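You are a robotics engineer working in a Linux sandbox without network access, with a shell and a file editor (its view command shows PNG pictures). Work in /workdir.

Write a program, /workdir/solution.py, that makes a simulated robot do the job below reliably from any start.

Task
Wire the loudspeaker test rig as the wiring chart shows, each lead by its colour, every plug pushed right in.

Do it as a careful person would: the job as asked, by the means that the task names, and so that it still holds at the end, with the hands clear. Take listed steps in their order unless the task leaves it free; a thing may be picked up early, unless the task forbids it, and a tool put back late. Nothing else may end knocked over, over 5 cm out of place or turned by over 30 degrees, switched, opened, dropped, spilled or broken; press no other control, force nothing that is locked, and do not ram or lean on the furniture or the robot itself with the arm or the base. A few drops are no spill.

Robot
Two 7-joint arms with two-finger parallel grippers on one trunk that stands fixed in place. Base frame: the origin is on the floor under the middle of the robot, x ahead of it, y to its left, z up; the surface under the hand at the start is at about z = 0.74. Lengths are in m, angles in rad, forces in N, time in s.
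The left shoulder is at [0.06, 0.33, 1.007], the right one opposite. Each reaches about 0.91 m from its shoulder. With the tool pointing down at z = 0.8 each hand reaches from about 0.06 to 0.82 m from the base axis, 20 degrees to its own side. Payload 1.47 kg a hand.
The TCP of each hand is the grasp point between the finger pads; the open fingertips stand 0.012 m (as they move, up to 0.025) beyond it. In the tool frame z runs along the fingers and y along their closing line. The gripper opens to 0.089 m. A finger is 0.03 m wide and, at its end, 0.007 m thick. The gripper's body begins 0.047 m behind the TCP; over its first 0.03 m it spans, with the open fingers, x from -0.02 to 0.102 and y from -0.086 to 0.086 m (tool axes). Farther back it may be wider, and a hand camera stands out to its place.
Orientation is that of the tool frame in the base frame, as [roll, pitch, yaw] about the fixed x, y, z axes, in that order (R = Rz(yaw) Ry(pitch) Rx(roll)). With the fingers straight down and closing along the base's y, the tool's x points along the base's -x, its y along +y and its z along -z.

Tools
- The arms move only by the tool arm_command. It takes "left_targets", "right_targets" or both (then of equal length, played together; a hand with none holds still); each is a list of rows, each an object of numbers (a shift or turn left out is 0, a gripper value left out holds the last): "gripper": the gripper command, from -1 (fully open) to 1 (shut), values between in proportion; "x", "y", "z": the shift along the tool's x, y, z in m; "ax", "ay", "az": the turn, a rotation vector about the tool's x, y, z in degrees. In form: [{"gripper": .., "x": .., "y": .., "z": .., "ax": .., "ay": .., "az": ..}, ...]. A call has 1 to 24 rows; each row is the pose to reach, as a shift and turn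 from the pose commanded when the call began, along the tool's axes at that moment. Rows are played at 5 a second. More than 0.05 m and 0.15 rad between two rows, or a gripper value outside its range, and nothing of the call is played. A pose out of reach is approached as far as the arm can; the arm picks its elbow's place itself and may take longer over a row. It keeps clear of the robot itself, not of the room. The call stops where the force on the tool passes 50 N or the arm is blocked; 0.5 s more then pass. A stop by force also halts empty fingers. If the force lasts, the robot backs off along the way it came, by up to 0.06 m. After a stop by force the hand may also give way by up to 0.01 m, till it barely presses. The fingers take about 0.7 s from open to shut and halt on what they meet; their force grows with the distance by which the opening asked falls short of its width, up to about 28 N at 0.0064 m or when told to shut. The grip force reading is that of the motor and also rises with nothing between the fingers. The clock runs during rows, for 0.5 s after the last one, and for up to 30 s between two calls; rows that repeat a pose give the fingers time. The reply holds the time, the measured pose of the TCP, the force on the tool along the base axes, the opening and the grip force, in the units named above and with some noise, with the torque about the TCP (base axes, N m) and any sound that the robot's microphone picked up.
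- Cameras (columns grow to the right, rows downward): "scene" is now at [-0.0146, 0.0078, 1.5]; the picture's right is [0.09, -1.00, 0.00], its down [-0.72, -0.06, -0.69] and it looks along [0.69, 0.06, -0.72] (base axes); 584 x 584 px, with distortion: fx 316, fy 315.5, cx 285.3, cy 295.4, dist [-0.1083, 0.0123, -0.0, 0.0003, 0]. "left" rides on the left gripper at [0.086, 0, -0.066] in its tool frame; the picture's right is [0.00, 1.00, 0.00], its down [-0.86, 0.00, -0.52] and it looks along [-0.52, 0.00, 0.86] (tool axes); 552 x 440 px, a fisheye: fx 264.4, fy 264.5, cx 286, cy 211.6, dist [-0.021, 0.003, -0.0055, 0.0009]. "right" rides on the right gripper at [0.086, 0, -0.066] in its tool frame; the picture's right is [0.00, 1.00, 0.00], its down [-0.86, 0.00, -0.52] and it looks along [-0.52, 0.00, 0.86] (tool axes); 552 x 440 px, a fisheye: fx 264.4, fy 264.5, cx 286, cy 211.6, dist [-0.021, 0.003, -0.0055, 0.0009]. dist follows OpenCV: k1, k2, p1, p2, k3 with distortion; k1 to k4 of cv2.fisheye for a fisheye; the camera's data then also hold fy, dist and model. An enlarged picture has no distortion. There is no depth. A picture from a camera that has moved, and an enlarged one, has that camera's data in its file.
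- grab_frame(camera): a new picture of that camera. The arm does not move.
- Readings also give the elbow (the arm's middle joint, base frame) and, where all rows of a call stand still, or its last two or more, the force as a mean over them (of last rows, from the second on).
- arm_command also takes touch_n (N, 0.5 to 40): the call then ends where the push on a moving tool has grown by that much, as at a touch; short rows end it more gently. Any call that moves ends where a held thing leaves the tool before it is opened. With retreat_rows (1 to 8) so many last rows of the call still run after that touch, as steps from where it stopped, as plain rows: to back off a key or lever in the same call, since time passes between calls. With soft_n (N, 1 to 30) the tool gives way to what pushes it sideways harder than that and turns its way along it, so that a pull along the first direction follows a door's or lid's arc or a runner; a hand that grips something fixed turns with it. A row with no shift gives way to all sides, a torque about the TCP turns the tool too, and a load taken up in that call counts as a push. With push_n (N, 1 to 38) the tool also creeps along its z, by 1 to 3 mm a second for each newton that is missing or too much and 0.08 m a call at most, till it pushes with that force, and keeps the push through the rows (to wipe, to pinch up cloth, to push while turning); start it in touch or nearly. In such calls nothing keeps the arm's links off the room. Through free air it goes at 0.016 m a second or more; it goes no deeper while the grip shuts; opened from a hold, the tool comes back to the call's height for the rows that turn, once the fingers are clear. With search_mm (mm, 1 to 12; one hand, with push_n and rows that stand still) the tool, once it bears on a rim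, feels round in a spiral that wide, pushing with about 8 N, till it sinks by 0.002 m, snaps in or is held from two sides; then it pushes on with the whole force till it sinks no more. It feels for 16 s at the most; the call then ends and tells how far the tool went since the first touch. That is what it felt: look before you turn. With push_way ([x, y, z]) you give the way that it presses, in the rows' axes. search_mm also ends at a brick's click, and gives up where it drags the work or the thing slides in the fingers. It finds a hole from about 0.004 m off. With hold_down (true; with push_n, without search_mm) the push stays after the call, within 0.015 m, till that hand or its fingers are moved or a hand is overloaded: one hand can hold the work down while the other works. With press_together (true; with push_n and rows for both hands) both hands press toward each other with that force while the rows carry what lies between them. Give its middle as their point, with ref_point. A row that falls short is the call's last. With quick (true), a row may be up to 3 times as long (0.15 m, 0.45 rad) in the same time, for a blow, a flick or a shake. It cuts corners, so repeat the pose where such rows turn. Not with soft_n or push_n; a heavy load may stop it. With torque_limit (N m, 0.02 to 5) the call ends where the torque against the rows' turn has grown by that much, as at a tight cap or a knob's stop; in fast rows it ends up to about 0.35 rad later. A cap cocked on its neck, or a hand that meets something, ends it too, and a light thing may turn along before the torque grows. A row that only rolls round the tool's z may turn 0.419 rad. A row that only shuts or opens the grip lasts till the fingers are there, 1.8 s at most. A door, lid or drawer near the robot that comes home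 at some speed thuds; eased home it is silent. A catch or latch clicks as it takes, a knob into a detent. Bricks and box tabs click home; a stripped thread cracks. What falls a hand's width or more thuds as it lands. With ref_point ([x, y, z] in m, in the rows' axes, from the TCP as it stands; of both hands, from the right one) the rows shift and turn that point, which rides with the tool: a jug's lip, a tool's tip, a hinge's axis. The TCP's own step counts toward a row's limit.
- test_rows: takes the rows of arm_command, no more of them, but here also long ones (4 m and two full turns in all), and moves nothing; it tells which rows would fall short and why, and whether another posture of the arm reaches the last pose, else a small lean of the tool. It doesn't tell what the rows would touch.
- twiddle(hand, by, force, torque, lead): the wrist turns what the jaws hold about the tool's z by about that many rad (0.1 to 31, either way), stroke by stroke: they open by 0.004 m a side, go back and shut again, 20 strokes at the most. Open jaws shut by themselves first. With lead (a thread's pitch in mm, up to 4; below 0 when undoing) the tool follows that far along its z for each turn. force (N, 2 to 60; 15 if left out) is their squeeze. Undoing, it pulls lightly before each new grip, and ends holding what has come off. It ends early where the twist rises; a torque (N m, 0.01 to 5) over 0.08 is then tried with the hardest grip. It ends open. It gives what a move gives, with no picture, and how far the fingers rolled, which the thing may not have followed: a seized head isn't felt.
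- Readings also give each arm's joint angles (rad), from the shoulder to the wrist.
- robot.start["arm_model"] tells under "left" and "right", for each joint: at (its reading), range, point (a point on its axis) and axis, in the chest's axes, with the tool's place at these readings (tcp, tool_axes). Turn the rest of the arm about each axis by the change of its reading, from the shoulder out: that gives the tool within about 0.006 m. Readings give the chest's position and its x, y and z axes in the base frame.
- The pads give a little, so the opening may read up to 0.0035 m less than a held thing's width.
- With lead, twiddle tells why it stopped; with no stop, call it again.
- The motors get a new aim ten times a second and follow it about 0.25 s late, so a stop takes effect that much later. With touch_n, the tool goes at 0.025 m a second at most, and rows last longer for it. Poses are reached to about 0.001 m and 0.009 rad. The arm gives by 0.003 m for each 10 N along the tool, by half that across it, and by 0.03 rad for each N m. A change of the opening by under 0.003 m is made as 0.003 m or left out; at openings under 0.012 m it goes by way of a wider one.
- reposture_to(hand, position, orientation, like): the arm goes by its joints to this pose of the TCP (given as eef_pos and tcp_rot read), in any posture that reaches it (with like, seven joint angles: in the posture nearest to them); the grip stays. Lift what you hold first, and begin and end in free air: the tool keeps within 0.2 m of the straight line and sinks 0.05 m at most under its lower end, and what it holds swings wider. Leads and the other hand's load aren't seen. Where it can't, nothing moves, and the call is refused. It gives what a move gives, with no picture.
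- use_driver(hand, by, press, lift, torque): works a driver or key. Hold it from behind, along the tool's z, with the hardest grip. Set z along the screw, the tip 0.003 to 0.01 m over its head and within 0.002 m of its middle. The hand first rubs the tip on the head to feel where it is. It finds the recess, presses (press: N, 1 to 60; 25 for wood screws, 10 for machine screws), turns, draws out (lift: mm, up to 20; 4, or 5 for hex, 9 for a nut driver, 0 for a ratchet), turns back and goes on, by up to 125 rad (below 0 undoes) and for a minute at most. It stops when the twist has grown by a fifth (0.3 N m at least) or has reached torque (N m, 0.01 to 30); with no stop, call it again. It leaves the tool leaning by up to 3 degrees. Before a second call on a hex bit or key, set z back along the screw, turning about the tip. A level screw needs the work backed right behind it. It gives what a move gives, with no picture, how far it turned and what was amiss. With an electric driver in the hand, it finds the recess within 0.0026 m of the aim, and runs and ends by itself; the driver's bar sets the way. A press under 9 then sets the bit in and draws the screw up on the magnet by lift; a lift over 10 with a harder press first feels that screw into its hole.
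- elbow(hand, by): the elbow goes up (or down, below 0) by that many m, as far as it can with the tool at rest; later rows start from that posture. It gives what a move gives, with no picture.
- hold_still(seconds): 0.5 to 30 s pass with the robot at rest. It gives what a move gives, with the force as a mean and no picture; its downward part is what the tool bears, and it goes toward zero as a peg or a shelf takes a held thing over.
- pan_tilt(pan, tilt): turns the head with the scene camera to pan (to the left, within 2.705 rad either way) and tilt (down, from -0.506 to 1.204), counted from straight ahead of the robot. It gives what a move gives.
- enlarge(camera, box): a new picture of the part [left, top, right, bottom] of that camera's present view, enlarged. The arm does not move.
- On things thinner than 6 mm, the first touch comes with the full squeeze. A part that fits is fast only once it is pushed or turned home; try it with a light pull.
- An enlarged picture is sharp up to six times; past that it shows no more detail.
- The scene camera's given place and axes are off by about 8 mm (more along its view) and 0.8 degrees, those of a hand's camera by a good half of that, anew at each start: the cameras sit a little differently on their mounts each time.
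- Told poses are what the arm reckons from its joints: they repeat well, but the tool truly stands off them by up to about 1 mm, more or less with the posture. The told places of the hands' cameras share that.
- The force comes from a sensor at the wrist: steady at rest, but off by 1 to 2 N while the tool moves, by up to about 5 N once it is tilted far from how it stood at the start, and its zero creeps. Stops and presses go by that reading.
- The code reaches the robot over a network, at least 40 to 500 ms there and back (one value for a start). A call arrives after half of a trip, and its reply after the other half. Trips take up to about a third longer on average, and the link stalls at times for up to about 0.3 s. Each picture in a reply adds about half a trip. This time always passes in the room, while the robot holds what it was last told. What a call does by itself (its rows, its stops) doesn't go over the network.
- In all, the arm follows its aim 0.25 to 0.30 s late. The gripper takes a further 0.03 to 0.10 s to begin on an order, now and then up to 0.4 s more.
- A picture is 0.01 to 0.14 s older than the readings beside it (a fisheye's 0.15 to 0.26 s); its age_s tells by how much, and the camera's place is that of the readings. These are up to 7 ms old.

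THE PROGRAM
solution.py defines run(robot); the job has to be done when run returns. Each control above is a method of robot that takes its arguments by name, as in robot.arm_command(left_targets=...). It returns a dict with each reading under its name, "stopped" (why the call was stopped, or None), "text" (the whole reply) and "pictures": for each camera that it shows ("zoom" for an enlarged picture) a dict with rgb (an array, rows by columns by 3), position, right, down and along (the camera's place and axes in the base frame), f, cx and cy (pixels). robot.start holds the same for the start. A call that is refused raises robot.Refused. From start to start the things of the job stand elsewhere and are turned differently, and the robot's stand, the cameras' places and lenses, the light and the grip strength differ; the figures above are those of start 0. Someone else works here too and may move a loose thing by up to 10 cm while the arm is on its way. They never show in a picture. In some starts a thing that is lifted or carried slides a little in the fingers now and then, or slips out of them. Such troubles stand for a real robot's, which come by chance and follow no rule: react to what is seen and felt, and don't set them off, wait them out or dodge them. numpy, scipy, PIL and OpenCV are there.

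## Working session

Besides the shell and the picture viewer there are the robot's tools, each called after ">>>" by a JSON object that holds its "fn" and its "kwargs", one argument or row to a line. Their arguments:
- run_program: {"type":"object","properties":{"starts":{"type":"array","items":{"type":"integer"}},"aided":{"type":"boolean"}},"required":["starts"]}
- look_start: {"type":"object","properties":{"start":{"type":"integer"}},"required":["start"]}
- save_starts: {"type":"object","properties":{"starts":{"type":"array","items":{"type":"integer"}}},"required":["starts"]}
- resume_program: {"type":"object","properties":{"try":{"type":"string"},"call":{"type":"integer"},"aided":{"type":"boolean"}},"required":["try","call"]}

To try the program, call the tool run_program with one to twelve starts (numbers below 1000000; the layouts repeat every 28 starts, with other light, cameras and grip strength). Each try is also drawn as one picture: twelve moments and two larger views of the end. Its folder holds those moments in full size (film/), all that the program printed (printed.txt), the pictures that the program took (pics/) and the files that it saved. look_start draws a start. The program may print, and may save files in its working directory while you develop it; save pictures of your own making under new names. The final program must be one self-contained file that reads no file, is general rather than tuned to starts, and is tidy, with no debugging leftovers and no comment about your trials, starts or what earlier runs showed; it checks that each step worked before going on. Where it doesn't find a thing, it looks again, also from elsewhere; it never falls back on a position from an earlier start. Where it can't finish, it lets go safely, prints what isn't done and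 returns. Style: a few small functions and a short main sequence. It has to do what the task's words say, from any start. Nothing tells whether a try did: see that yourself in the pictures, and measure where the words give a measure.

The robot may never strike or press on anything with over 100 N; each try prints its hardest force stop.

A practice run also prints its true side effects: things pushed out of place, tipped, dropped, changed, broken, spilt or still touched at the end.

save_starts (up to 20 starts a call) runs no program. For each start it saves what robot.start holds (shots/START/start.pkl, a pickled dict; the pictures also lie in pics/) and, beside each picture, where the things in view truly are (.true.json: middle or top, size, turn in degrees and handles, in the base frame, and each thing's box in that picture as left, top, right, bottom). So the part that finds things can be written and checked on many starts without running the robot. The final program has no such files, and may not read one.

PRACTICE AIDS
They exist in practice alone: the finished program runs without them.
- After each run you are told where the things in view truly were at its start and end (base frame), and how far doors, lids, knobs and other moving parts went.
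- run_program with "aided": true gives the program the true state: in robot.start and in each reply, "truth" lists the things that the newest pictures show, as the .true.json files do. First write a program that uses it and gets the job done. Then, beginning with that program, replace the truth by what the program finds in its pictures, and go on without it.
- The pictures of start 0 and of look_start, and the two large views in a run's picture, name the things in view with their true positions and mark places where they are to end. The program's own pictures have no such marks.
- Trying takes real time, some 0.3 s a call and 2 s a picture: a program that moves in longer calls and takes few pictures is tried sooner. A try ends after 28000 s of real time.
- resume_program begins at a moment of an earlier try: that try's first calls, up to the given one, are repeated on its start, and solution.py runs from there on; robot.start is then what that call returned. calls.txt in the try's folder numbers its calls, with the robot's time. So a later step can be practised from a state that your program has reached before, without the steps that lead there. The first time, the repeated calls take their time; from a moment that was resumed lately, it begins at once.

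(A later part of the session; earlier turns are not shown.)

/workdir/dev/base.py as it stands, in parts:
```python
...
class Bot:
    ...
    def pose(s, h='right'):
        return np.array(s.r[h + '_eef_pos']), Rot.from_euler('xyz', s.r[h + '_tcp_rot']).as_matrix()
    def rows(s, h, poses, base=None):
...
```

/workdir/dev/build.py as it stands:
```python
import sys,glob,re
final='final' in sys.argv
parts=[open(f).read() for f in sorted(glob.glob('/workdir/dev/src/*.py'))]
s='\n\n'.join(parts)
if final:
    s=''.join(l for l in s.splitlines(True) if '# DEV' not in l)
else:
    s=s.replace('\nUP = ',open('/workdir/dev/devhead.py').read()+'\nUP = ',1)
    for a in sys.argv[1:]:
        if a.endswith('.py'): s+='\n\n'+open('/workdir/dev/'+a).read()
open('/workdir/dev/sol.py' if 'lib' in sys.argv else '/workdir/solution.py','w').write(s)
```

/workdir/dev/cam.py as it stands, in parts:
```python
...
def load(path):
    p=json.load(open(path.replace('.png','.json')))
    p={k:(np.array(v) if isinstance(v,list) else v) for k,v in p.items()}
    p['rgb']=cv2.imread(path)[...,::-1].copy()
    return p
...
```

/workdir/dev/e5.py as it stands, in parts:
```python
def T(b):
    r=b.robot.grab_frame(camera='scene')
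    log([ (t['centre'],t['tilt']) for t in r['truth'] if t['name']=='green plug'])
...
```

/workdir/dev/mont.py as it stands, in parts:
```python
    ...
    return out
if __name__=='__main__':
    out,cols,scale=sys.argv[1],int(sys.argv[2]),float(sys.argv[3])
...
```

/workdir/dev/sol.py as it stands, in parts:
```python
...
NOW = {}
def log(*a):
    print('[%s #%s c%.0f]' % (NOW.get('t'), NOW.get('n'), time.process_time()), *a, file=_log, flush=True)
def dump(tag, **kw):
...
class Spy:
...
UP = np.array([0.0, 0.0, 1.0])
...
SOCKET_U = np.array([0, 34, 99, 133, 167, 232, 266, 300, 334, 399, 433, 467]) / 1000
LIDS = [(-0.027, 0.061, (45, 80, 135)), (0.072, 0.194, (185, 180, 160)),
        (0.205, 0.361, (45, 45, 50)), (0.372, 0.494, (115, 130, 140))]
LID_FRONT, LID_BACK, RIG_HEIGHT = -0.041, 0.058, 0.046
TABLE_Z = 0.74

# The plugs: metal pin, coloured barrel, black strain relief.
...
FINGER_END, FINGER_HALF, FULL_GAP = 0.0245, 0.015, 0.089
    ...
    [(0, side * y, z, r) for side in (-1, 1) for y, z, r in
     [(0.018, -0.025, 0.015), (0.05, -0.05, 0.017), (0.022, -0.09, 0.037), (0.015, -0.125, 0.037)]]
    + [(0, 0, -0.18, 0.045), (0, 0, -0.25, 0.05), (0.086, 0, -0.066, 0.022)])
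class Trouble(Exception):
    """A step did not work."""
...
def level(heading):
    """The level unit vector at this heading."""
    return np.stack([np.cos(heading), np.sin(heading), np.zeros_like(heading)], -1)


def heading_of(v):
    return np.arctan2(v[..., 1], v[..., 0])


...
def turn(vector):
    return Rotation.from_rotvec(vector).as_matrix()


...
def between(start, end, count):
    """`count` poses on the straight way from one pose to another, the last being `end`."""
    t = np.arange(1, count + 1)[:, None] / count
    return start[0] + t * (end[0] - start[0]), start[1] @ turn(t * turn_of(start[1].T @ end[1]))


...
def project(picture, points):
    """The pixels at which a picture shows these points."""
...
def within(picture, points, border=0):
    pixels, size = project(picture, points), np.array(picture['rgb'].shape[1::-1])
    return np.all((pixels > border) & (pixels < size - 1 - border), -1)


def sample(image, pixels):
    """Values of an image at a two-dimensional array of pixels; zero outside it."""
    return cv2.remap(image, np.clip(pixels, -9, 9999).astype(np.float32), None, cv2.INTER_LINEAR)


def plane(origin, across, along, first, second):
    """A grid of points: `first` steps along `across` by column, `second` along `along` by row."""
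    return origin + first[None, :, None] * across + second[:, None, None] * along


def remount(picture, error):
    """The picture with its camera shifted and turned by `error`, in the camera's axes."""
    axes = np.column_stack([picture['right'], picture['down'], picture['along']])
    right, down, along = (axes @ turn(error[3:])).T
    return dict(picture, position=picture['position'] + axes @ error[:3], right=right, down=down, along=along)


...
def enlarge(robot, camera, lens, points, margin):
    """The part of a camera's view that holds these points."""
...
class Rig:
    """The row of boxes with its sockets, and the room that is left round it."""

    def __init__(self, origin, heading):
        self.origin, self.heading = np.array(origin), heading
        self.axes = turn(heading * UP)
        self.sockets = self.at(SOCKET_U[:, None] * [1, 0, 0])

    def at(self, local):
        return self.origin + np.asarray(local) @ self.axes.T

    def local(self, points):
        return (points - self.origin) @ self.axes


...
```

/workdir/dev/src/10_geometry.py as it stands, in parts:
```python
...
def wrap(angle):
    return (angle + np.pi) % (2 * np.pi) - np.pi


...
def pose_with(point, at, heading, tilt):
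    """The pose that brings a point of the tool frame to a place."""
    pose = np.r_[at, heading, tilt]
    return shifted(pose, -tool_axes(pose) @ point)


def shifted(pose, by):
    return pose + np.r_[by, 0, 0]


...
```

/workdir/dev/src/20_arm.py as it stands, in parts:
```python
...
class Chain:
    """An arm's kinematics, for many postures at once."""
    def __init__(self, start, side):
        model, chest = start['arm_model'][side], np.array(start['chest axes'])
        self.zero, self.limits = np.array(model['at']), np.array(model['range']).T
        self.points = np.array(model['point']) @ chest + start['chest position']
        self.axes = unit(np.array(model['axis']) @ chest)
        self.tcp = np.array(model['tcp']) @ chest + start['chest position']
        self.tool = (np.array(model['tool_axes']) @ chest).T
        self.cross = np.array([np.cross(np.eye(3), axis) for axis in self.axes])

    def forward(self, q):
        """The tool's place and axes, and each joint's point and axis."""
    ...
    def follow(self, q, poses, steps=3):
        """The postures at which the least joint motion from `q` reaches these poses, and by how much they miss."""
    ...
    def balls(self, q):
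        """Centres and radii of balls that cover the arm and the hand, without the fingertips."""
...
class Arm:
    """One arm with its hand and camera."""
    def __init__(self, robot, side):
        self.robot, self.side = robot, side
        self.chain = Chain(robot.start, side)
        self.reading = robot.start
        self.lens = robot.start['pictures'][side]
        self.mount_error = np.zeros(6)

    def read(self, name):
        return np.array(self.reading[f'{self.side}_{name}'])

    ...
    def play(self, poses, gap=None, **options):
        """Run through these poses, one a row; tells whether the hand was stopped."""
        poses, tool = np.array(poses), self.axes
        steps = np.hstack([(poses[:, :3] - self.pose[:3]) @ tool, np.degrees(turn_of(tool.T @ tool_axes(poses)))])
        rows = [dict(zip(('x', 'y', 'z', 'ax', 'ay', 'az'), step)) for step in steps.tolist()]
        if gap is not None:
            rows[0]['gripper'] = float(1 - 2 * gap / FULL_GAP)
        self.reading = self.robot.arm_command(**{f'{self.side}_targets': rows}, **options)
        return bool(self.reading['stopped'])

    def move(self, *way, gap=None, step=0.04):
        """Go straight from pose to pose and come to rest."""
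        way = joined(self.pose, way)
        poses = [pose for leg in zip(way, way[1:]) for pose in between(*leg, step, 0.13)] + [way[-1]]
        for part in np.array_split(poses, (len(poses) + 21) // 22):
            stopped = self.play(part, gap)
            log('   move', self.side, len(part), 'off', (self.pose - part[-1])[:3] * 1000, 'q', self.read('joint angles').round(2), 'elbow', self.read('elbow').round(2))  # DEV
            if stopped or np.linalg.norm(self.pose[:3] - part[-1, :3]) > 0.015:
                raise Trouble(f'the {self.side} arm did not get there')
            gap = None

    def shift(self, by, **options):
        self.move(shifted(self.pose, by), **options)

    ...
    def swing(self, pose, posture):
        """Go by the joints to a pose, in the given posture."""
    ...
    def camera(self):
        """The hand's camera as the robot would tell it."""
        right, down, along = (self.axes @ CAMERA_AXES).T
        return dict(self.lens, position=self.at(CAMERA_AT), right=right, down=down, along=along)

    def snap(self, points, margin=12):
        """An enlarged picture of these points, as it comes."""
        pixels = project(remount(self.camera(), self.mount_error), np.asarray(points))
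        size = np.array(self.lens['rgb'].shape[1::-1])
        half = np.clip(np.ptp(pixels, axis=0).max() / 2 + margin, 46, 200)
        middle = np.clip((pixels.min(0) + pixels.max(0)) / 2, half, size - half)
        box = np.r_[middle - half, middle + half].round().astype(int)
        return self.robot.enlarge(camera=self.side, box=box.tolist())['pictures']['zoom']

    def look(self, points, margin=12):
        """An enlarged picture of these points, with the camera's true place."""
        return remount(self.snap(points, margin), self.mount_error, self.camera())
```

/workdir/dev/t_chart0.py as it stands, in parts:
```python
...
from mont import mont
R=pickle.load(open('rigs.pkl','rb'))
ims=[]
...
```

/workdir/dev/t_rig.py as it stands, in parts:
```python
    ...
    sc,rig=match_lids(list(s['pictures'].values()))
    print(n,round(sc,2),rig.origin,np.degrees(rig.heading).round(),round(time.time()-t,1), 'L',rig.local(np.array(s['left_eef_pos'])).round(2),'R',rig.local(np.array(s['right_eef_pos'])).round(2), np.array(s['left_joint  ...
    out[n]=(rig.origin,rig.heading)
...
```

```bash
cd /workdir && python3 - <<'EOF'
s=open('dev/src/20_arm.py').read()
s=s.replace("self.mount_error, self.camera())\n","self.mount_error)\n")
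s+='''

def joined(start, way):
    """The way from `start` on, with headings that turn the short way round."""
    way = np.vstack([start, way])
    way[:, 3] = np.unwrap(way[:, 3])
    return way
'''
open('dev/src/20_arm.py','w').write(s)
h=open('dev/src/00_head.py').read()
h=h.replace("[(0.018, -0.025, 0.015),","[(0.012, 0, 0.008), (0.018, -0.025, 0.015),")
h=h.replace("TABLE_Z = 0.74\n","TABLE_Z, WALL_V = 0.74, 0.52\nCHART_AXES = np.array([[1, 0, 0], [0, 0.5, 0.866], [0, -0.866, 0.5]]).T\nCHART_FOOT, CHART_SIZE = np.array([0.01, 0.30, -RIG_HEIGHT]), (0.42, 0.30)\n")
open('dev/src/00_head.py','w').write(h)
EOF
cat > dev/src/30_rig.py <<'EOF'
# ---------------------------------------------------------------- the rig and the room round it

class Rig:
    """The row of boxes with its sockets, and the room that is left round it."""

    def __init__(self, origin, heading):
        self.put(origin, heading)
        self.chart = CHART_FOOT - [0.05, 0, 0], CHART_SIZE[0] + 0.15
        self.filled = set()

    def put(self, origin, heading, offsets=0):
        self.origin, self.heading, self.axes = np.array(origin), heading, turn(heading * UP)
        self.sockets = self.at(SOCKET_U[:, None] * [1, 0, 0]) + offsets

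    def at(self, local):
        return self.origin + np.asarray(local) @ self.axes.T

    def local(self, points):
        return (points - self.origin) @ self.axes

    def pose(self, u, v, w, heading=0.0, tilt=0.0):
        """A pose in the rig's frame; at heading 0 the camera is on the side away from the chart."""
        return np.r_[self.at([u, v, w]), self.heading - np.pi / 2 + heading, tilt]

    @property
    def home(self):
        return self.pose(0.22, 0.12, 0.23)

    def distance(self, points):
        """How far these points are from the table, the wall and all that stands there."""
        def from_box(p, low, high):
            return np.linalg.norm(np.maximum(np.maximum(low - p, p - high), 0), axis=-1)
        p, (foot, width) = self.local(points), self.chart
        gaps = [p[..., 2] + RIG_HEIGHT, WALL_V - p[..., 1],
                from_box(p, [LIDS[0][0], LID_FRONT, -1], [LIDS[-1][1], LID_BACK, 0]),
                from_box(p, [LIDS[-1][1] + 0.035, -0.1, -1], [2, 1, 0]),
                from_box((p - foot) @ CHART_AXES, [0, 0, -0.15], [width, CHART_SIZE[1], 0])]
        gaps += [from_box(p, [SOCKET_U[i], 0, 0], [SOCKET_U[i], 0, 0.04]) - 0.007 for i in self.filled]
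        return np.min(gaps, 0)


def nearness(arm, rig, q, miss=0):
    """How near postures come to things, the joints' ends and the end of reach: 1 is too near."""
    centres, radii = arm.chain.balls(q)
    play = np.minimum(q - arm.chain.limits[0], arm.chain.limits[1] - q)
    return np.column_stack([np.exp((radii - rig.distance(centres)) / (0.2 * radii)), np.exp(-(play - 0.01) / 0.1),
                            np.exp((q[:, 3].clip(max=0.6) - 0.25) / -0.15), np.zeros(len(q)) + miss / 0.002])


def plan(arm, rig, ways, costs=0, may_swing=True):
    """The best of these ways, which begin at one pose: its cost, its number and a posture to swing to first."""
    ways, now = np.array([joined(arm.pose, way) for way in ways]), arm.read('joint angles')
    q, worst = now[None], 0
    for pose in between(ways[0, 0], ways[0, 1], 0.06, 0.3):
        q, miss = arm.chain.follow(q, pose[None])
        worst = np.maximum(worst, nearness(arm, rig, q, miss))
    postures = arm.chain.postures(ways[0, 1]) if may_swing else np.zeros((0, 7))
    worst = np.vstack([worst] + [nearness(arm, rig, np.linspace(now, end, 13)[1:]).max(0) for end in postures])
    effort = np.r_[0, 0.15 + 0.1 * np.abs(postures - now).max(1, initial=0)]
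    starts = np.vstack([q, postures])
    start, way = np.nonzero(np.tile(worst.max(1, keepdims=True) < 1, len(ways)))
    q, worst = starts[start], worst[start]
    for leg in range(1, ways.shape[1] - 1):
        for poses in between(ways[:, leg], ways[:, leg + 1], 0.08, 0.35):
            if len(q):
                q, miss = arm.chain.follow(q, poses[way])
                worst = np.maximum(worst, nearness(arm, rig, q, miss))
                start, way, q, worst = (x[worst.max(1) < 1] for x in (start, way, q, worst))
    if not len(q):
        return np.inf, None, None
    cost = worst.sum(1) + effort[start] + (costs + np.zeros(len(ways)))[way]
    best = cost.argmin()
    NOW['worst'] = worst[best]  # DEV
    return cost[best], way[best], starts[start[best]] if start[best] else None


def set_out(arm, rig, ways, costs=0, may_swing=True):
    """Go to where the ways begin, in the posture for the best of them; gives its number."""
    cost, best, posture = plan(arm, rig, ways, costs, may_swing)
    if best is None:
        raise Trouble(f'the {arm.side} arm has no clear way')
    log('  plan', round(cost, 2), best, 'of', len(ways), posture, NOW['worst'].round(1))  # DEV
    if posture is not None:
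        arm.swing(ways[best][0], posture)
    arm.move(ways[best][0])
    return best


def park(arm, rig):
    """Take the hand up and out to its own side."""
    shoulder, pose = arm.chain.points[0], arm.pose
    above, ways = np.r_[pose[:2], max(pose[2], 1.08), pose[3:]], []
    for bearing in np.sign(shoulder[1]) * np.arange(0.6, -0.7, -0.2):
        turned = bearing - heading_of(pose[:3] - shoulder)
        ways.append([above, np.r_[shoulder + 0.38 * level(bearing) + 0.12 * UP, pose[3] + turned, 0]])
    arm.move(*ways[set_out(arm, rig, ways, np.arange(len(ways)), may_swing=False)])


def go_home(arm, rig):
    """Bring the open hand to its place over the leads."""
    arm.shift(UP * max(0, rig.home[2] + 0.06 * (rig.local(arm.pose[:3])[1] > 0.25) - arm.pose[2]), gap=FULL_GAP)
    set_out(arm, rig, [[rig.home]])
EOF
cat > dev/src/40_survey.py <<'EOF'
# ---------------------------------------------------------------- finding the rig and reading the chart

def match_lids(pictures, step=0.005):
    """The score and the rig of the best fit of the four lids to the pictures as seen from above."""
    u, v = np.meshgrid(np.arange(-0.045, 0.51, step), np.arange(-0.06, 0.08, step))
    pattern = np.full(u.shape + (3,), 135, np.float32)
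    for first, last, rgb in LIDS:
        pattern[(u > first) & (u < last) & (v > LID_FRONT) & (v < LID_BACK)] = rgb
    vivid = np.float32(2 * np.eye(3) - 0.5)
    middle, span = np.array([0.55, 0, TABLE_Z + RIG_HEIGHT]), np.arange(-0.65, 0.65, step)
    best = -1, None
    for heading in np.radians(np.arange(-90, 90, 2.0)):
        axes = turn(heading * UP)
        grid = plane(middle, axes[:, 0], axes[:, 1], span, span)
        scores = [cv2.matchTemplate(sample(p['rgb'], project(p, grid)) @ vivid, pattern @ vivid, cv2.TM_CCOEFF_NORMED)
                  for p in pictures]
        score = np.sum(np.clip(scores, 0, 1) ** 2, 0)
        if score.max() > best[0]:
            corner = grid[np.unravel_index(score.argmax(), score.shape)]
            best = score.max(), Rig(corner - axes @ [u[0, 0], v[0, 0], 0], heading)
    return best


def find_rig(robot):
    """Where the rig roughly is; the head looks round if the first pictures do not show it."""
    pictures = list(robot.start['pictures'].values())
    for pan in (0.0, -0.5, 0.5, None):
        score, rig = match_lids(pictures)
        if score > 0.55:
            return rig
        if pan is not None:
            robot.pan_tilt(pan=pan, tilt=0.85)
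            pictures = pictures[:3] + [robot.grab_frame(camera='scene')['pictures']['scene']]
    raise Trouble('the rig was not found')


def ringness(picture, grid, radius):
    """For each point of a grid, how much the picture round it consists of rings, from 0 to 1."""
    grey = cv2.GaussianBlur(sample(picture['rgb'], project(picture, grid)).mean(2, dtype=np.float32), (0, 0), 0.7)
    n = round(radius / np.linalg.norm(grid[0, 1] - grid[0, 0]))
    band = np.ceil(np.hypot(*np.mgrid[-n:n + 1, -n:n + 1])).clip(1)

    def mean(image, mask):
        return cv2.filter2D(image, -1, np.float32(mask / mask.sum()))
    middle = mean(grey, band <= n)
    rings = sum((band == k).sum() * (mean(grey, band == k) - middle) ** 2 for k in range(1, n + 1))
    whole = cv2.erode(np.uint8(within(picture, grid)), np.uint8(band <= n), borderValue=0)
    return whole * rings / (band <= n).sum() / (mean(grey * grey, band <= n) - middle ** 2 + 20)


def find_socket(picture, guess, reach, radius=0.0085, step=0.0003):
    """The middle of the socket near `guess`, at its height, or None."""
    span = np.arange(-1, 1, step / (reach + radius)) * (reach + radius)
    score = ringness(picture, plane(guess, *np.eye(3)[:2], span, span), radius)
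    row, column = np.unravel_index(score.argmax(), score.shape)
    near = score[row - 1:row + 2, column - 1:column + 2]
    NOW['ring'] = score.max()  # DEV
    if score.max() < 0.55 or near.min() <= 0:
        return None
    fine = [(a - c) / (2 * (a - 2 * b + c)) for a, b, c in (near[1], near[:, 1])]
    return guess + np.r_[span[[column, row]] + step * np.array(fine), 0]


def find_row(pictures, rig, step=0.001):
    """Shift and turn the rig so that its sockets fall on rings."""
    u, v = np.arange(-0.06, 0.53, step), np.arange(-0.06, 0.06, step)
    score = np.max([ringness(p, plane(rig.origin, *rig.axes.T[:2], u, v), 0.0085) for p in pictures], 0)
    score = cv2.dilate(score, np.ones((3, 3)))
    across, share = np.arange(-0.044, 0.045, 0.002), SOCKET_U / SOCKET_U[-1]
    ends = np.array(list(product(np.arange(-0.03, 0.031, 0.002), np.arange(-0.018, 0.019, 0.006), across, across)))
    start, stretch, first, last = ends.T[..., None]
    columns, rows = SOCKET_U + start + stretch * (share - 0.5), first + (last - first) * share
    total = score[np.rint((rows - v[0]) / step).astype(int), np.rint((columns - u[0]) / step).astype(int)].mean(1)
    start, _, first, last = ends[total.argmax()]
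    log('row', total.max(), ends[total.argmax()])  # DEV
    if total.max() < 0.4:
        raise Trouble('the sockets were not found')
    rig.put(rig.at([start, first, 0]), rig.heading + (last - first) / SOCKET_U[-1])


def adjust(arm, rig, pictures, reach):
    """Fit the camera's mount and the sockets to the rings in the pictures; gives the misses in metres."""
    seen = []
    for picture in pictures:
        true = remount(picture, arm.mount_error)
        found = {i: find_socket(true, rig.sockets[i], reach) for i in np.flatnonzero(within(true, rig.sockets))}
        found = {i: place for i, place in found.items() if place is not None}
        if found:
            places = np.array(list(found.values()))
            scale = ((places - true['position']) @ true['along'])[:, None] / true['f']
            seen.append((picture, list(found), project(true, places), scale))
    if not seen:
        raise Trouble('the sockets were not found')

    def misses(x):
        rig.put(x[6:9], x[9], x[10:].reshape(-1, 3))
        return np.concatenate([(project(remount(picture, x[:6]), rig.sockets[which]) - pixels) * scale
                               for picture, which, pixels, scale in seen]).ravel()
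    fit = least_squares(lambda x: np.r_[misses(x) / 0.0003, x[:3] / 0.006, x[3:6] / 0.008, x[10:] / 0.0004,
                                        (x[8] - TABLE_Z - RIG_HEIGHT) / 0.004],
                        np.r_[arm.mount_error, rig.origin, rig.heading, np.zeros(36)], loss='soft_l1', x_scale=0.001)
    arm.mount_error = fit.x[:6]
    log('adjust', [len(s[1]) for s in seen], (fit.x[:6] * 1000).round(1), fit.x[6:10], np.percentile(np.abs(misses(fit.x)), [50, 90, 100]) * 1000)  # DEV
    return np.abs(misses(fit.x))


def calibrate(arm, rig):
    """Find the sockets and the true mount of the hand's camera, from several sides."""
    pictures = [arm.snap(rig.sockets[part], 40) for part in (slice(0, 4), slice(4, 8), slice(8, 12))]
    find_row([remount(p, arm.mount_error) for p in pictures], rig)
    adjust(arm, rig, pictures, 0.012)
    for u, v, w, heading, tilt in [(0.10, 0.0, 0.09, -1.2, 0), (0.15, 0.05, 0.07, 0, 1.2),
                                   (0.32, 0.05, 0.07, 0, 1.2), (0.36, 0.0, 0.09, 1.2, 0)]:
        changes = np.array(list(product([0, -0.4, 0.4, -0.8, 0.8], [1, 0.7, 0.3], [0, -0.08, 0.08])))
        ways = [[arm.pose, rig.pose(u + du, v, w, heading + turned, tilt * share), rig.home]
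                for turned, share, du in changes]
        arm.move(ways[set_out(arm, rig, ways, np.abs(changes - [0, 1, 0]) @ [3, 5, 5], may_swing=False)][1])
        nearest = np.argsort(np.linalg.norm(rig.sockets - arm.at([0, 0, 0.05]), axis=1))[:4]
        pictures.append(arm.snap(rig.sockets[nearest], 25))
        adjust(arm, rig, pictures, 0.012)
    misses = adjust(arm, rig, pictures, 0.003)
    dump('calib', pictures=pictures, error=arm.mount_error, origin=rig.origin, heading=rig.heading, sockets=rig.sockets)  # DEV
    if np.sum(misses < 0.001) < 30:
        raise Trouble("the hand's camera could not be calibrated")
EOF
cat > dev/t_plan.py <<'EOF'
import time,pickle,sys
from sol import *
import cam
R=pickle.load(open('rigs.pkl','rb'))
class Fake:
    Refused=KeyError
    def __init__(s,n): s.start=cam.start(n); s.r=dict(s.start); s.ch={h:Chain(s.start,h) for h in('left','right')}
    def setq(s,h,q):
        t,M,P,A=s.ch[h].forward(q[None]); s.r=dict(s.r,stopped=None); s.r.update({h+'_eef_pos':t[0],h+'_tcp_rot':Rotation.from_matrix(M[0]).as_euler('xyz'),h+'_joint angles':q,h+'_elbow':P[0,3]}); return s.r
    def reposture_to(s,hand,position,orientation,like): return s.setq(hand,np.array(like))
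    def arm_command(s,**kw):
        h='left' if 'left_targets' in kw else 'right'; p=np.array(s.r[h+'_eef_pos']); M=Rotation.from_euler('xyz',s.r[h+'_tcp_rot']).as_matrix(); q=np.array(s.r[h+'_joint angles'])[None]
        for r in kw[h+'_targets']:
            N=M@turn(np.radians([r['ax'],r['ay'],r['az']])); x,y,z=N.T
            q,_=s.ch[h].follow(q,np.r_[p+M@[r['x'],r['y'],r['z']],heading_of(np.cross(UP,y)),np.arctan2(x[2],-z[2])][None],4)
        return s.setq(h,q[0])
def rig_of(n): return Rig(R[n][0],np.radians(-45) if n in(0,18) else 0.)
if __name__=='__main__':
  import sol
  if len(sys.argv)>2: sol.log=lambda *a:None
  for n in eval(sys.argv[1]):
    f=Fake(n); rig=rig_of(n); L,Rr=Arm(f,'left'),Arm(f,'right')
    arm,idle=(Rr,L) if n in(0,18) else (L,Rr)
    try:
        park(idle,rig); go_home(arm,rig); out=[]
        for u, v, w, heading, tilt in [(0.10, 0.0, 0.09, -1.2, 0), (0.15, 0.05, 0.07, 0, 1.2),(0.32, 0.05, 0.07, 0, 1.2), (0.36, 0.0, 0.09, 1.2, 0)]:
            changes = np.array(list(product([0, -0.4, 0.4, -0.8, 0.8], [1, 0.7, 0.3], [0, -0.08, 0.08])))
            ways = [[arm.pose, rig.pose(u + du, v, w, heading + turned, tilt * share), rig.home] for turned, share, du in changes]
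            k=set_out(arm, rig, ways, np.abs(changes - [0, 1, 0]) @ [3, 5, 5], may_swing=False); arm.move(ways[k][1]); out.append(changes[k].tolist())
        print(n,'ok',idle.pose.round(2),out)
    except Trouble as e: print(n,e)
EOF
python3 dev/build.py lib && cd dev && python3 t_plan.py "[1,0]" ; python3 t_plan.py "range(28)" q
```

```text
[None #None c1]   plan 0.1 0 of 7 None [0.  0.  0.  0.  0.  0.  0.  0.  0.  0.  0.  0.  0.  0.  0.  0.  0.  0.  0.  0.  0.  0.  0.  0.  0.1 0. ]
[None #None c1]    move right 2 off [0. 0. 0.] q [ 0.61 -0.18  0.07  1.87  0.01  1.45 -2.46] elbow [ 0.06 -0.33  1.3 ]
[None #None c1]    move right 15 off [-0.  0. -0.] q [ 0.08 -0.37 -0.53  1.89 -0.18  1.57 -2.27] elbow [-0.   -0.36  1.3 ]
[None #None c1]    move left 2 off [ 0. -0.  0.] q [ 0.34 -0.47 -0.07  2.17 -0.03  1.44 -2.86] elbow [-0.02  0.36  1.29]
[None #None c1]   plan 0.34 0 of 1 None [0.2 0.  0.  0.  0.  0.  0.  0.  0.  0.  0.  0.  0.  0.  0.  0.  0.  0.  0.  0.  0.  0.  0.  0.  0.1 0. ]
[None #None c1]    move left 14 off [-0.  0. -0.] q [ 0.31  0.13  0.21  1.75 -0.03  1.27 -1.05] elbow [0.14 0.29 1.29]
[None #None c1]   plan 0.1 0 of 45 None [0.  0.  0.  0.  0.  0.  0.  0.  0.  0.  0.  0.  0.  0.  0.  0.  0.  0.  0.  0.  0.  0.  0.  0.  0.1 0. ]
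[None #None c1]    move left 2 off [ 0. -0.  0.] q [ 0.31  0.13  0.21  1.75 -0.03  1.27 -1.05] elbow [0.14 0.29 1.29]
[None #None c1]    move left 11 off [-0.  0.  0.] q [ 0.45  0.21  0.41  2.08 -0.11  0.87 -1.85] elbow [0.15 0.26 1.28]
[None #None c1]   plan 0.15 0 of 45 None [0.  0.  0.  0.  0.  0.  0.  0.  0.  0.  0.  0.  0.  0.  0.  0.  0.  0.  0.  0.  0.  0.  0.  0.  0.1 0. ]
[None #None c1]    move left 2 off [-0.  0.  0.] q [ 0.45  0.21  0.41  2.08 -0.11  0.87 -1.85] elbow [0.15 0.26 1.28]
[None #None c1]    move left 15 off [ 0. -0.  0.] q [-0.13  0.32  0.47  2.37  1.61  0.97 -2.63] elbow [0.2  0.32 1.27]
[None #None c1]   plan 0.16 0 of 45 None [0.  0.  0.  0.  0.  0.  0.  0.  0.  0.  0.  0.  0.  0.  0.  0.  0.  0.  0.  0.  0.  0.  0.  0.  0.1 0. ]
[None #None c1]    move left 2 off [ 0.  0. -0.] q [-0.13  0.32  0.47  2.37  1.61  0.97 -2.63] elbow [0.2  0.32 1.27]
[None #None c1]    move left 6 off [-0.  0. -0.] q [-0.07  0.71  0.36  1.75  1.3   0.99 -2.33] elbow [0.29 0.33 1.2 ]
[None #None c1]   plan 0.25 0 of 45 None [0.  0.  0.  0.  0.  0.  0.  0.  0.  0.  0.  0.  0.  0.  0.  0.  0.  0.  0.  0.  0.  0.  0.  0.  0.1 0.1]
[None #None c1]    move left 2 off [0. 0. 0.] q [-0.07  0.71  0.36  1.75  1.3   0.99 -2.33] elbow [0.29 0.33 1.2 ]
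[None #None c1]    move left 15 off [-0.  0. -0.] q [ 0.75  1.   -0.43  0.85  0.37  1.35  0.05] elbow [0.27 0.16 1.13]
1 ok [ 0.37 -0.54  1.13  1.85 -0.  ] [[0.0, 1.0, 0.0], [0.0, 1.0, 0.0], [0.0, 1.0, 0.0], [0.0, 1.0, 0.0]]
[None #None c1]   plan 0.13 0 of 7 None [0.  0.  0.  0.  0.  0.  0.  0.  0.  0.  0.  0.  0.  0.  0.  0.  0.  0.  0.  0.  0.  0.  0.  0.  0.1 0. ]
[None #None c1]    move left 2 off [-0.  0. -0.] q [ 0.89 -0.26 -0.41  1.96 -0.1   1.42 -2.63] elbow [0.06 0.37 1.3 ]
[None #None c1]    move left 12 off [-0. -0. -0.] q [ 0.45 -0.49 -0.77  1.88 -0.33  1.62 -2.39] elbow [-0.02  0.41  1.28]
[None #None c1]    move right 2 off [-0. -0. -0.] q [ 1.73 -0.54 -1.3   1.96 -0.53  1.37 -2.56] elbow [ 0.13 -0.46  1.26]
[None #None c1]   plan 0.75 0 of 1 [ 1.1129  0.614  -1.0809  1.3718  0.5366  1.4664  2.4142] [0.  0.  0.  0.  0.  0.  0.  0.  0.  0.  0.  0.  0.  0.  0.  0.  0.  0.  0.  0.  0.  0.  0.  0.  0.1 0. ]
[None #None c1]    swing right off [ 0. -0.  0.] q [ 1.11  0.61 -1.08  1.37  0.54  1.47  2.41] dq [0. 0. 0. 0. 0. 0. 0.] elbow [ 0.19 -0.18  1.23]
[None #None c1]    move right 2 off [-0. -0.  0.] q [ 1.11  0.61 -1.08  1.37  0.54  1.47  2.41] elbow [ 0.19 -0.18  1.23]
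[None #None c1]   plan 2.82 36 of 45 None [0.  0.  0.  0.  0.  0.  0.  0.  0.  0.  0.  0.  0.  0.  0.  0.  0.  0.  0.  0.  0.  0.  0.  0.3 0.1 0. ]
[None #None c1]    move right 2 off [-0. -0.  0.] q [ 1.11  0.61 -1.08  1.37  0.54  1.47  2.41] elbow [ 0.19 -0.18  1.23]
[None #None c1]    move right 7 off [-0. -0.  0.] q [ 2.05  0.35 -1.58  2.3   0.45  0.9   2.93] elbow [ 0.06 -0.22  1.28]
[None #None c1]   plan 1.65 18 of 45 None [0.  0.  0.  0.  0.  0.  0.  0.  0.  0.  0.  0.  0.  0.  0.  0.  0.  0.  0.  0.  0.  0.  0.  0.3 0.1 0. ]
[None #None c1]    move right 2 off [ 0.  0. -0.] q [ 2.05  0.35 -1.58  2.3   0.45  0.9   2.93] elbow [ 0.06 -0.22  1.28]
[None #None c1]    move right 13 off [-0. -0.  0.] q [ 0.99  1.34 -0.8   0.73 -0.02  2.18  2.27] elbow [ 0.25 -0.1   1.04]
[None #None c1]   plan 2.13 4 of 45 None [0.  0.  0.  0.  0.  0.  0.  0.  0.  0.  0.  0.  0.  0.  0.  0.  0.  0.  0.  0.  0.  0.  0.  0.  0.2 0.1]
[None #None c1]    move right 2 off [-0. -0. -0.] q [ 0.99  1.34 -0.8   0.73 -0.02  2.18  2.27] elbow [ 0.25 -0.1   1.04]
[None #None c1]    move right 6 off [0.0012 0.0006 0.0001] q [ 0.62  1.3  -0.76  0.53  0.26  2.17  2.5 ] elbow [ 0.32 -0.19  1.05]
[None #None c1]   plan 0.17 0 of 45 None [0.  0.  0.  0.  0.  0.  0.  0.  0.  0.  0.  0.  0.  0.  0.  0.  0.  0.  0.  0.  0.  0.  0.  0.  0.2 0. ]
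[None #None c1]    move right 2 off [0. 0. 0.] q [ 0.62  1.3  -0.76  0.53  0.26  2.17  2.5 ] elbow [ 0.32 -0.19  1.05]
[None #None c1]    move right 13 off [-0.  0. -0.] q [ 0.62  0.48 -0.65  1.79  0.34  0.99  0.98] elbow [ 0.22 -0.26  1.25]
0 ok [ 0.37  0.54  1.13 -2.12 -0.  ] [[0.8, 1.0, 0.0], [0.4, 1.0, 0.0], [0.0, 0.7, -0.08], [0.0, 1.0, 0.0]]
0 ok [ 0.37  0.54  1.13 -2.12 -0.  ] [[0.8, 1.0, 0.0], [0.4, 1.0, 0.0], [0.0, 0.7, -0.08], [0.0, 1.0, 0.0]]
1 ok [ 0.37 -0.54  1.13  1.85 -0.  ] [[0.0, 1.0, 0.0], [0.0, 1.0, 0.0], [0.0, 1.0, 0.0], [0.0, 1.0, 0.0]]
2 ok [ 0.37 -0.54  1.13  1.84 -0.  ] [[0.0, 1.0, 0.0], [0.0, 0.3, 0.0], [0.0, 0.7, 0.08], [0.0, 1.0, 0.0]]
3 ok [ 0.37 -0.54  1.13  1.85 -0.  ] [[0.0, 1.0, 0.0], [0.0, 0.3, 0.0], [0.0, 0.7, 0.08], [0.0, 1.0, 0.0]]
4 ok [ 0.37 -0.54  1.13  1.9  -0.  ] [[0.0, 1.0, 0.0], [0.0, 0.3, 0.08], [0.0, 0.7, 0.08], [0.0, 1.0, 0.0]]
5 ok [ 0.37 -0.54  1.13  1.89 -0.  ] [[0.0, 1.0, 0.0], [0.0, 1.0, 0.0], [0.0, 1.0, 0.0], [0.0, 1.0, 0.0]]
6 ok [ 0.37 -0.54  1.13  1.83 -0.  ] [[0.0, 1.0, 0.0], [0.0, 0.3, 0.0], [0.0, 0.7, 0.08], [0.0, 1.0, 0.0]]
7 ok [ 0.37 -0.54  1.13  1.81 -0.  ] [[0.0, 1.0, 0.0], [0.0, 1.0, 0.0], [0.0, 1.0, 0.0], [0.0, 1.0, 0.0]]
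8 ok [ 0.37 -0.54  1.13  2.   -0.  ] [[0.0, 1.0, 0.0], [0.0, 1.0, 0.0], [0.0, 1.0, 0.0], [0.0, 1.0, 0.0]]
9 ok [ 0.37 -0.54  1.13  1.83 -0.  ] [[0.0, 1.0, 0.0], [0.0, 0.7, 0.08], [0.0, 0.7, 0.0], [0.0, 1.0, 0.0]]
10 ok [ 0.37 -0.54  1.13  1.7  -0.  ] [[0.0, 1.0, 0.0], [0.0, 1.0, -0.08], [0.0, 1.0, 0.0], [0.0, 1.0, 0.0]]
11 ok [ 0.37 -0.54  1.13  1.71 -0.  ] [[0.0, 1.0, 0.0], [0.0, 0.7, 0.0], [0.0, 0.7, 0.0], [0.0, 1.0, 0.0]]
12 ok [ 0.37 -0.54  1.13  1.93 -0.  ] [[0.0, 1.0, 0.0], [0.0, 0.3, 0.0], [0.0, 0.3, 0.0], [0.0, 1.0, 0.0]]
13 ok [ 0.37 -0.54  1.13  1.9  -0.  ] [[0.0, 1.0, 0.0], [0.0, 0.3, 0.08], [0.0, 0.7, 0.08], [0.0, 1.0, 0.0]]
14 ok [ 0.37 -0.54  1.13  2.01 -0.  ] [[0.0, 1.0, 0.0], [0.0, 0.3, 0.0], [0.0, 0.7, 0.08], [0.0, 1.0, 0.0]]
15 the left arm has no clear way
16 ok [ 0.37 -0.54  1.13  1.84 -0.  ] [[0.0, 1.0, 0.0], [0.0, 0.3, 0.08], [0.0, 0.7, 0.08], [0.0, 1.0, 0.0]]
17 the left arm has no clear way
18 ok [ 0.43  0.25  1.13 -2.67 -0.  ] [[0.4, 1.0, 0.0], [0.0, 1.0, 0.0], [0.0, 1.0, 0.0], [0.0, 1.0, 0.0]]
19 ok [ 0.37 -0.54  1.13  1.72 -0.  ] [[0.0, 1.0, 0.0], [-0.4, 0.7, 0.08], [0.0, 0.7, 0.0], [0.0, 1.0, 0.0]]
20 the left arm has no clear way
21 ok [ 0.37 -0.54  1.13  1.83 -0.  ] [[0.0, 1.0, 0.0], [0.0, 1.0, -0.08], [0.0, 0.7, -0.08], [0.0, 1.0, 0.0]]
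22 ok [ 0.37 -0.54  1.13  1.8  -0.  ] [[0.0, 1.0, 0.0], [0.4, 1.0, -0.08], [0.0, 0.7, -0.08], [0.0, 1.0, 0.0]]
23 ok [ 0.37 -0.54  1.13  1.9  -0.  ] [[0.0, 1.0, 0.0], [0.0, 1.0, 0.0], [0.0, 1.0, 0.0], [0.0, 1.0, 0.0]]
24 ok [ 0.37 -0.54  1.13  1.86 -0.  ] [[0.0, 1.0, 0.0], [0.0, 0.7, 0.0], [0.0, 0.7, 0.0], [0.0, 1.0, 0.0]]
25 ok [ 0.37 -0.54  1.13  1.9  -0.  ] [[0.0, 1.0, 0.0], [0.0, 0.3, 0.0], [0.0, 0.7, 0.08], [0.0, 1.0, 0.0]]
26 ok [ 0.37 -0.54  1.13  1.81 -0.  ] [[0.0, 1.0, 0.0], [0.0, 0.3, 0.0], [0.0, 0.7, 0.08], [0.0, 1.0, 0.0]]
27 ok [ 0.37 -0.54  1.13  1.81 -0.  ] [[0.0, 1.0, 0.0], [0.0, 0.3, 0.0], [0.0, 0.7, 0.08], [0.0, 1.0, 0.0]]
```

```bash
cd /workdir/dev && cat > t_job.py <<'EOF'
from t_plan import *
import json,sol
sol.log=lambda *a:None
LEAN=np.radians(12)
Plug=namedtuple('Plug','front axis')
def held_front(kind): 
    return np.array([0.015,0,FINGER_END])+0.032*np.array([-np.cos(LEAN),0,np.sin(LEAN)])-(kind.radius-0.001)*np.array([np.sin(LEAN),0,np.cos(LEAN)])
def wway(rig,kind,plug,socket,heading):
    grasp=pose_with(held_front(kind),plug.front,heading_of(-plug.axis),np.arcsin(-plug.axis[2])-LEAN)
    seat=pose_with(held_front(kind),rig.sockets[socket],rig.heading-np.pi/2+heading,np.pi/2-LEAN)
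    back=-level(seat[3]); above=shifted(grasp,0.08*UP)
    gate=shifted(seat,(kind.pin+0.03)*UP+0.04*back)
    return [rig.home,above,grasp,above,gate,seat,shifted(seat,0.04*back+0.02*UP),rig.home]
if __name__=='__main__':
 for n in eval(sys.argv[1]):
    f=Fake(n); rig=rig_of(n); L,Rr=Arm(f,'left'),Arm(f,'right')
    arm=Rr if n in(0,18) else L
    go_home(arm,rig); print('start',n,rig.origin)
    kind=KINDS['green']
    for name,u,h in(('near',0.0,np.pi),('far',0.42,0)):
      plug=Plug(rig.at([u,0.17,-0.04]),level(np.array(rig.heading+h)))
      for s in (0,2,5,8,11):
        row=[]
        for hd in np.radians([-45,-30,-15,0,15,30,45,60,150,180,210]):
            c,k,p=plan(arm,rig,[wway(rig,kind,plug,s,hd)])
            row.append('%4.1f/%-2d'%(c,NOW['worst'].argmax()) if k is not None else '   -   ')
        print(name.ljust(4),'%2d'%s,' '.join(row))
EOF
python3 t_job.py "[1,2,15,11,0,18]"
```

```text
start 1 [ 0.2912 -0.0391  0.786 ]
near  0  1.5/7   1.7/25    -       -       -       -       -       -     0.7/25    -       -   
near  2  1.3/7   1.5/25    -       -       -       -       -       -     0.9/25    -       -   
near  5  2.0/25  1.9/25    -       -       -       -       -       -       -       -       -   
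near  8    -       -       -       -       -       -       -       -       -       -       -   
near 11    -       -       -       -       -       -       -       -       -       -       -   
far   0  1.1/7   0.7/7   0.9/23  1.8/23    -       -       -       -       -       -       -   
far   2  1.1/7   0.7/7   0.7/23  1.0/23  1.5/23    -       -       -       -       -       -   
far   5    -     0.7/7   0.7/23  0.8/15  0.8/23  1.2/23    -       -       -       -       -   
far   8    -       -       -     0.9/15  0.7/23  0.9/23  2.2/23    -       -       -       -   
far  11    -       -       -       -       -       -     1.9/12    -       -       -       -   
start 2 [0.29  0.025 0.786]
near  0  1.1/7   0.8/20  1.3/23    -       -       -       -       -     0.3/24  0.4/25    -   
near  2  1.0/7   0.5/7   0.7/25  1.6/25    -       -       -       -     0.5/25    -       -   
near  5  1.5/7   0.5/7   0.6/25    -       -       -       -       -     0.7/25    -       -   
near  8    -       -     0.9/25  1.7/25    -       -       -       -       -       -       -   
near 11    -       -       -       -       -       -       -       -       -       -       -   
far   0  1.1/7   0.7/7   1.1/23    -       -       -       -       -       -       -       -   
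far   2  1.1/7   0.7/7   0.7/23  1.1/23  1.7/23    -       -       -       -       -       -   
far   5    -     0.8/7   0.7/23  0.8/15  0.8/23  1.3/23    -       -       -       -       -   
far   8    -       -       -     0.9/15  0.7/23  1.1/23    -       -       -       -       -   
far  11    -       -       -       -       -     1.5/25  1.7/12    -       -       -       -   
start 15 [0.295 0.115 0.786]
near  0  1.7/7   1.5/20    -       -       -       -       -       -     0.8/20  0.7/20    -   
near  2  1.4/7   1.0/7   1.0/20  1.4/20  2.4/23    -       -       -     0.9/25  0.7/25    -   
near  5  1.7/7   0.8/7   0.8/24  0.9/15  1.0/23  2.0/23    -       -     1.3/25    -       -   
near  8    -       -     0.8/24  0.9/15  0.9/25  1.3/23    -       -     1.0/25    -       -   
near 11    -       -       -       -     1.1/25    -       -       -       -       -       -   
far   0  1.3/7   0.8/7   0.8/23  1.8/23    -       -       -       -       -       -     0.7/23
far   2  1.2/7   0.8/7   0.8/23  0.9/15  1.5/23    -       -       -       -       -       -   
far   5    -     0.9/7   0.8/24  0.9/15  0.8/23  1.3/23    -       -       -       -       -   
far   8    -       -       -     0.9/15  0.8/23  1.0/23    -       -       -       -       -   
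far  11    -       -       -       -       -       -     1.8/23    -       -       -       -   
start 11 [0.345 0.12  0.786]
near  0  1.3/7   1.0/23  1.3/23  2.0/23    -       -       -       -     0.7/25  0.5/25    -   
near  2  1.1/7   0.7/7   0.8/25  1.1/15  1.4/25    -       -       -     1.0/25  0.7/25    -   
near  5    -     0.8/7   0.6/24  0.9/15  1.0/25  1.4/25    -       -     0.7/25    -       -   
near  8    -       -       -     0.8/15  1.0/25  1.3/25    -       -     1.2/25    -       -   
near 11    -       -       -       -     1.2/25  1.5/25    -       -       -       -       -   
far   0  1.1/7   0.7/7   0.7/23  1.2/23    -       -       -       -       -       -     0.8/23
far   2  1.2/7   0.7/7   0.7/23  0.8/15  1.1/23    -       -       -       -       -       -   
far   5    -       -     2.3/25  0.9/15  0.7/23  1.2/23    -       -       -       -       -   
far   8    -       -       -       -       -     0.9/12    -       -       -       -       -   
far  11    -       -       -       -       -       -       -       -       -       -       -   
start 0 [ 0.3653 -0.0463  0.786 ]
near  0    -       -       -       -       -       -     0.2/24  0.1/24  1.2/23    -       -   
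near  2    -       -       -       -       -       -     0.9/12  1.4/12  2.3/20    -       -   
near  5    -       -       -       -       -     0.9/25  0.9/12  1.5/12  1.3/22    -       -   
near  8    -       -       -       -       -       -     0.9/12  1.5/12    -       -       -   
near 11    -       -       -       -       -       -     1.1/12  1.5/12  2.4/3     -       -   
far   0    -       -       -       -       -       -       -       -       -       -       -   
far   2    -       -       -       -       -       -       -       -       -       -       -   
far   5    -       -       -       -       -       -       -       -       -       -       -   
far   8    -       -       -       -       -       -       -       -       -       -       -   
far  11    -       -       -       -       -       -       -       -       -       -       -   
start 18 [ 0.2608 -0.1611  0.786 ]
near  0  1.5/7   0.9/7   0.9/23  0.9/15  0.7/24  0.6/24  0.6/24  0.2/24    -       -       -   
near  2  1.4/7   0.8/7   0.7/24  0.8/15  0.7/24  0.8/12  1.2/12  1.4/12    -       -       -   
near  5    -     1.4/25  0.7/24  0.8/15  0.6/24  0.7/12  1.2/12  1.6/12    -       -       -   
near  8    -       -       -     0.8/15  0.5/24  0.5/12  1.1/12  1.8/12    -       -       -   
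near 11    -       -       -       -     0.9/25  0.5/12  0.9/12  1.5/12    -       -       -   
far   0    -       -       -       -       -       -       -       -       -       -       -   
far   2    -       -       -       -       -       -       -       -       -       -       -   
far   5    -       -       -       -       -       -       -       -       -       -       -   
far   8    -       -       -       -       -       -       -       -       -       -       -   
far  11    -       -       -       -       -       -       -       -       -       -       -   
```

```bash
cd /workdir/dev && cat > e6.py <<'EOF'
def run(robot):
    robot = Spy(robot)
    rig = find_rig(robot)
    left, right = Arm(robot, 'left'), Arm(robot, 'right')
    arm, idle = (right, left) if rig.heading < -0.4 else (left, right)
    park(idle, rig)
    go_home(arm, rig)
    calibrate(arm, rig)
    log(rig.local(rig.sockets) * 1000)
    arm.move(rig.home)
    pics = [arm.look(rig.at([[u, 0.05, -0.04], [u + 0.24, 0.3, -0.04]]), 0) for u in (-0.07, 0.12, 0.31)]
    pics.append(remount(robot.grab_frame(camera=arm.side)['pictures'][arm.side], arm.mount_error))
    truth = robot.grab_frame(camera='scene').get('truth')
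    dump('home', pictures=pics, origin=rig.origin, heading=rig.heading, things=truth)
    arm.move(rig.pose(0.22, 0.12, 0.23, 0, 0.6))
    dump('chart', pictures=[arm.look(rig.at([[-0.04, 0.4, 0.12], [0.52, 0.4, 0.12]]), 0)], origin=rig.origin, heading=rig.heading)
    arm.move(rig.home)
    for u, v, h in ((0.03, 0.15, 1.5), (0.40, 0.15, -1.2 if arm is left else 1.5)):
        pics = []
        for w, dv in ((0.09, 0.06), (0.04, 0)):
            way = [rig.home, rig.pose(u, v + dv, w, h, -0.2)]
            if w == 0.09:
                try: set_out(arm, rig, [way])
                except Trouble: break
            arm.move(way[1])
            pics.append(arm.look(rig.at([[u - 0.06, v - 0.06, -0.04], [u + 0.06, v + 0.06, -0.04]]), 0))
        dump('close', pictures=pics, origin=rig.origin, heading=rig.heading, things=truth)
        arm.move(rig.home)
    if arm is left:
        arm.move(rig.pose(0.15, 0.10, 0.2, -1.3, 0), gap=0.012)
        for k in range(2):
            r = robot.grab_frame(camera='scene')['pictures']['scene']
            px = project(r, arm.at([0, 0, -0.08]))
            z = robot.enlarge(camera='scene', box=np.r_[px - 80, px + 80].astype(int).tolist())['pictures']['zoom']
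            dump('body', pictures=[z], pose=arm.pose, q=arm.read('joint angles'))
            if k == 0: arm.move(rig.pose(0.15, 0.05, 0.1, -0.3, 0), rig.pose(0.15, 0.05, 0.1, -0.3, 1.3))
EOF
cd .. && python3 - <<'EOF'
s=open('dev/src/40_survey.py').read()
s=s.replace("""        ways = [[arm.pose, rig.pose(u + du, v, w, heading + turned, tilt * share), rig.home]
                for turned, share, du in changes]
        arm.move(ways[set_out(arm, rig, ways, np.abs(changes - [0, 1, 0]) @ [3, 5, 5], may_swing=False)][1])
""","""        ways = [[rig.home, rig.pose(u + du, v, w, heading + turned, tilt * share)] for turned, share, du in changes]
        arm.move(ways[set_out(arm, rig, ways, np.abs(changes - [0, 1, 0]) @ [2, 4, 4])][1])
""").replace("        adjust(arm, rig, pictures, 0.012)\n    misses","        adjust(arm, rig, pictures, 0.012)\n        arm.move(rig.home)\n    misses")
open('dev/src/40_survey.py','w').write(s)
s=open('dev/src/30_rig.py').read()
s=s.replace("    arm.move(ways[best][0])\n    return best","    if np.abs(wrap(arm.pose - ways[best][0])).max() > 0.01:\n        arm.move(ways[best][0])\n    return best")
open('dev/src/30_rig.py','w').write(s)
EOF
python3 dev/build.py e6.py
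```

```text
(no output)
```

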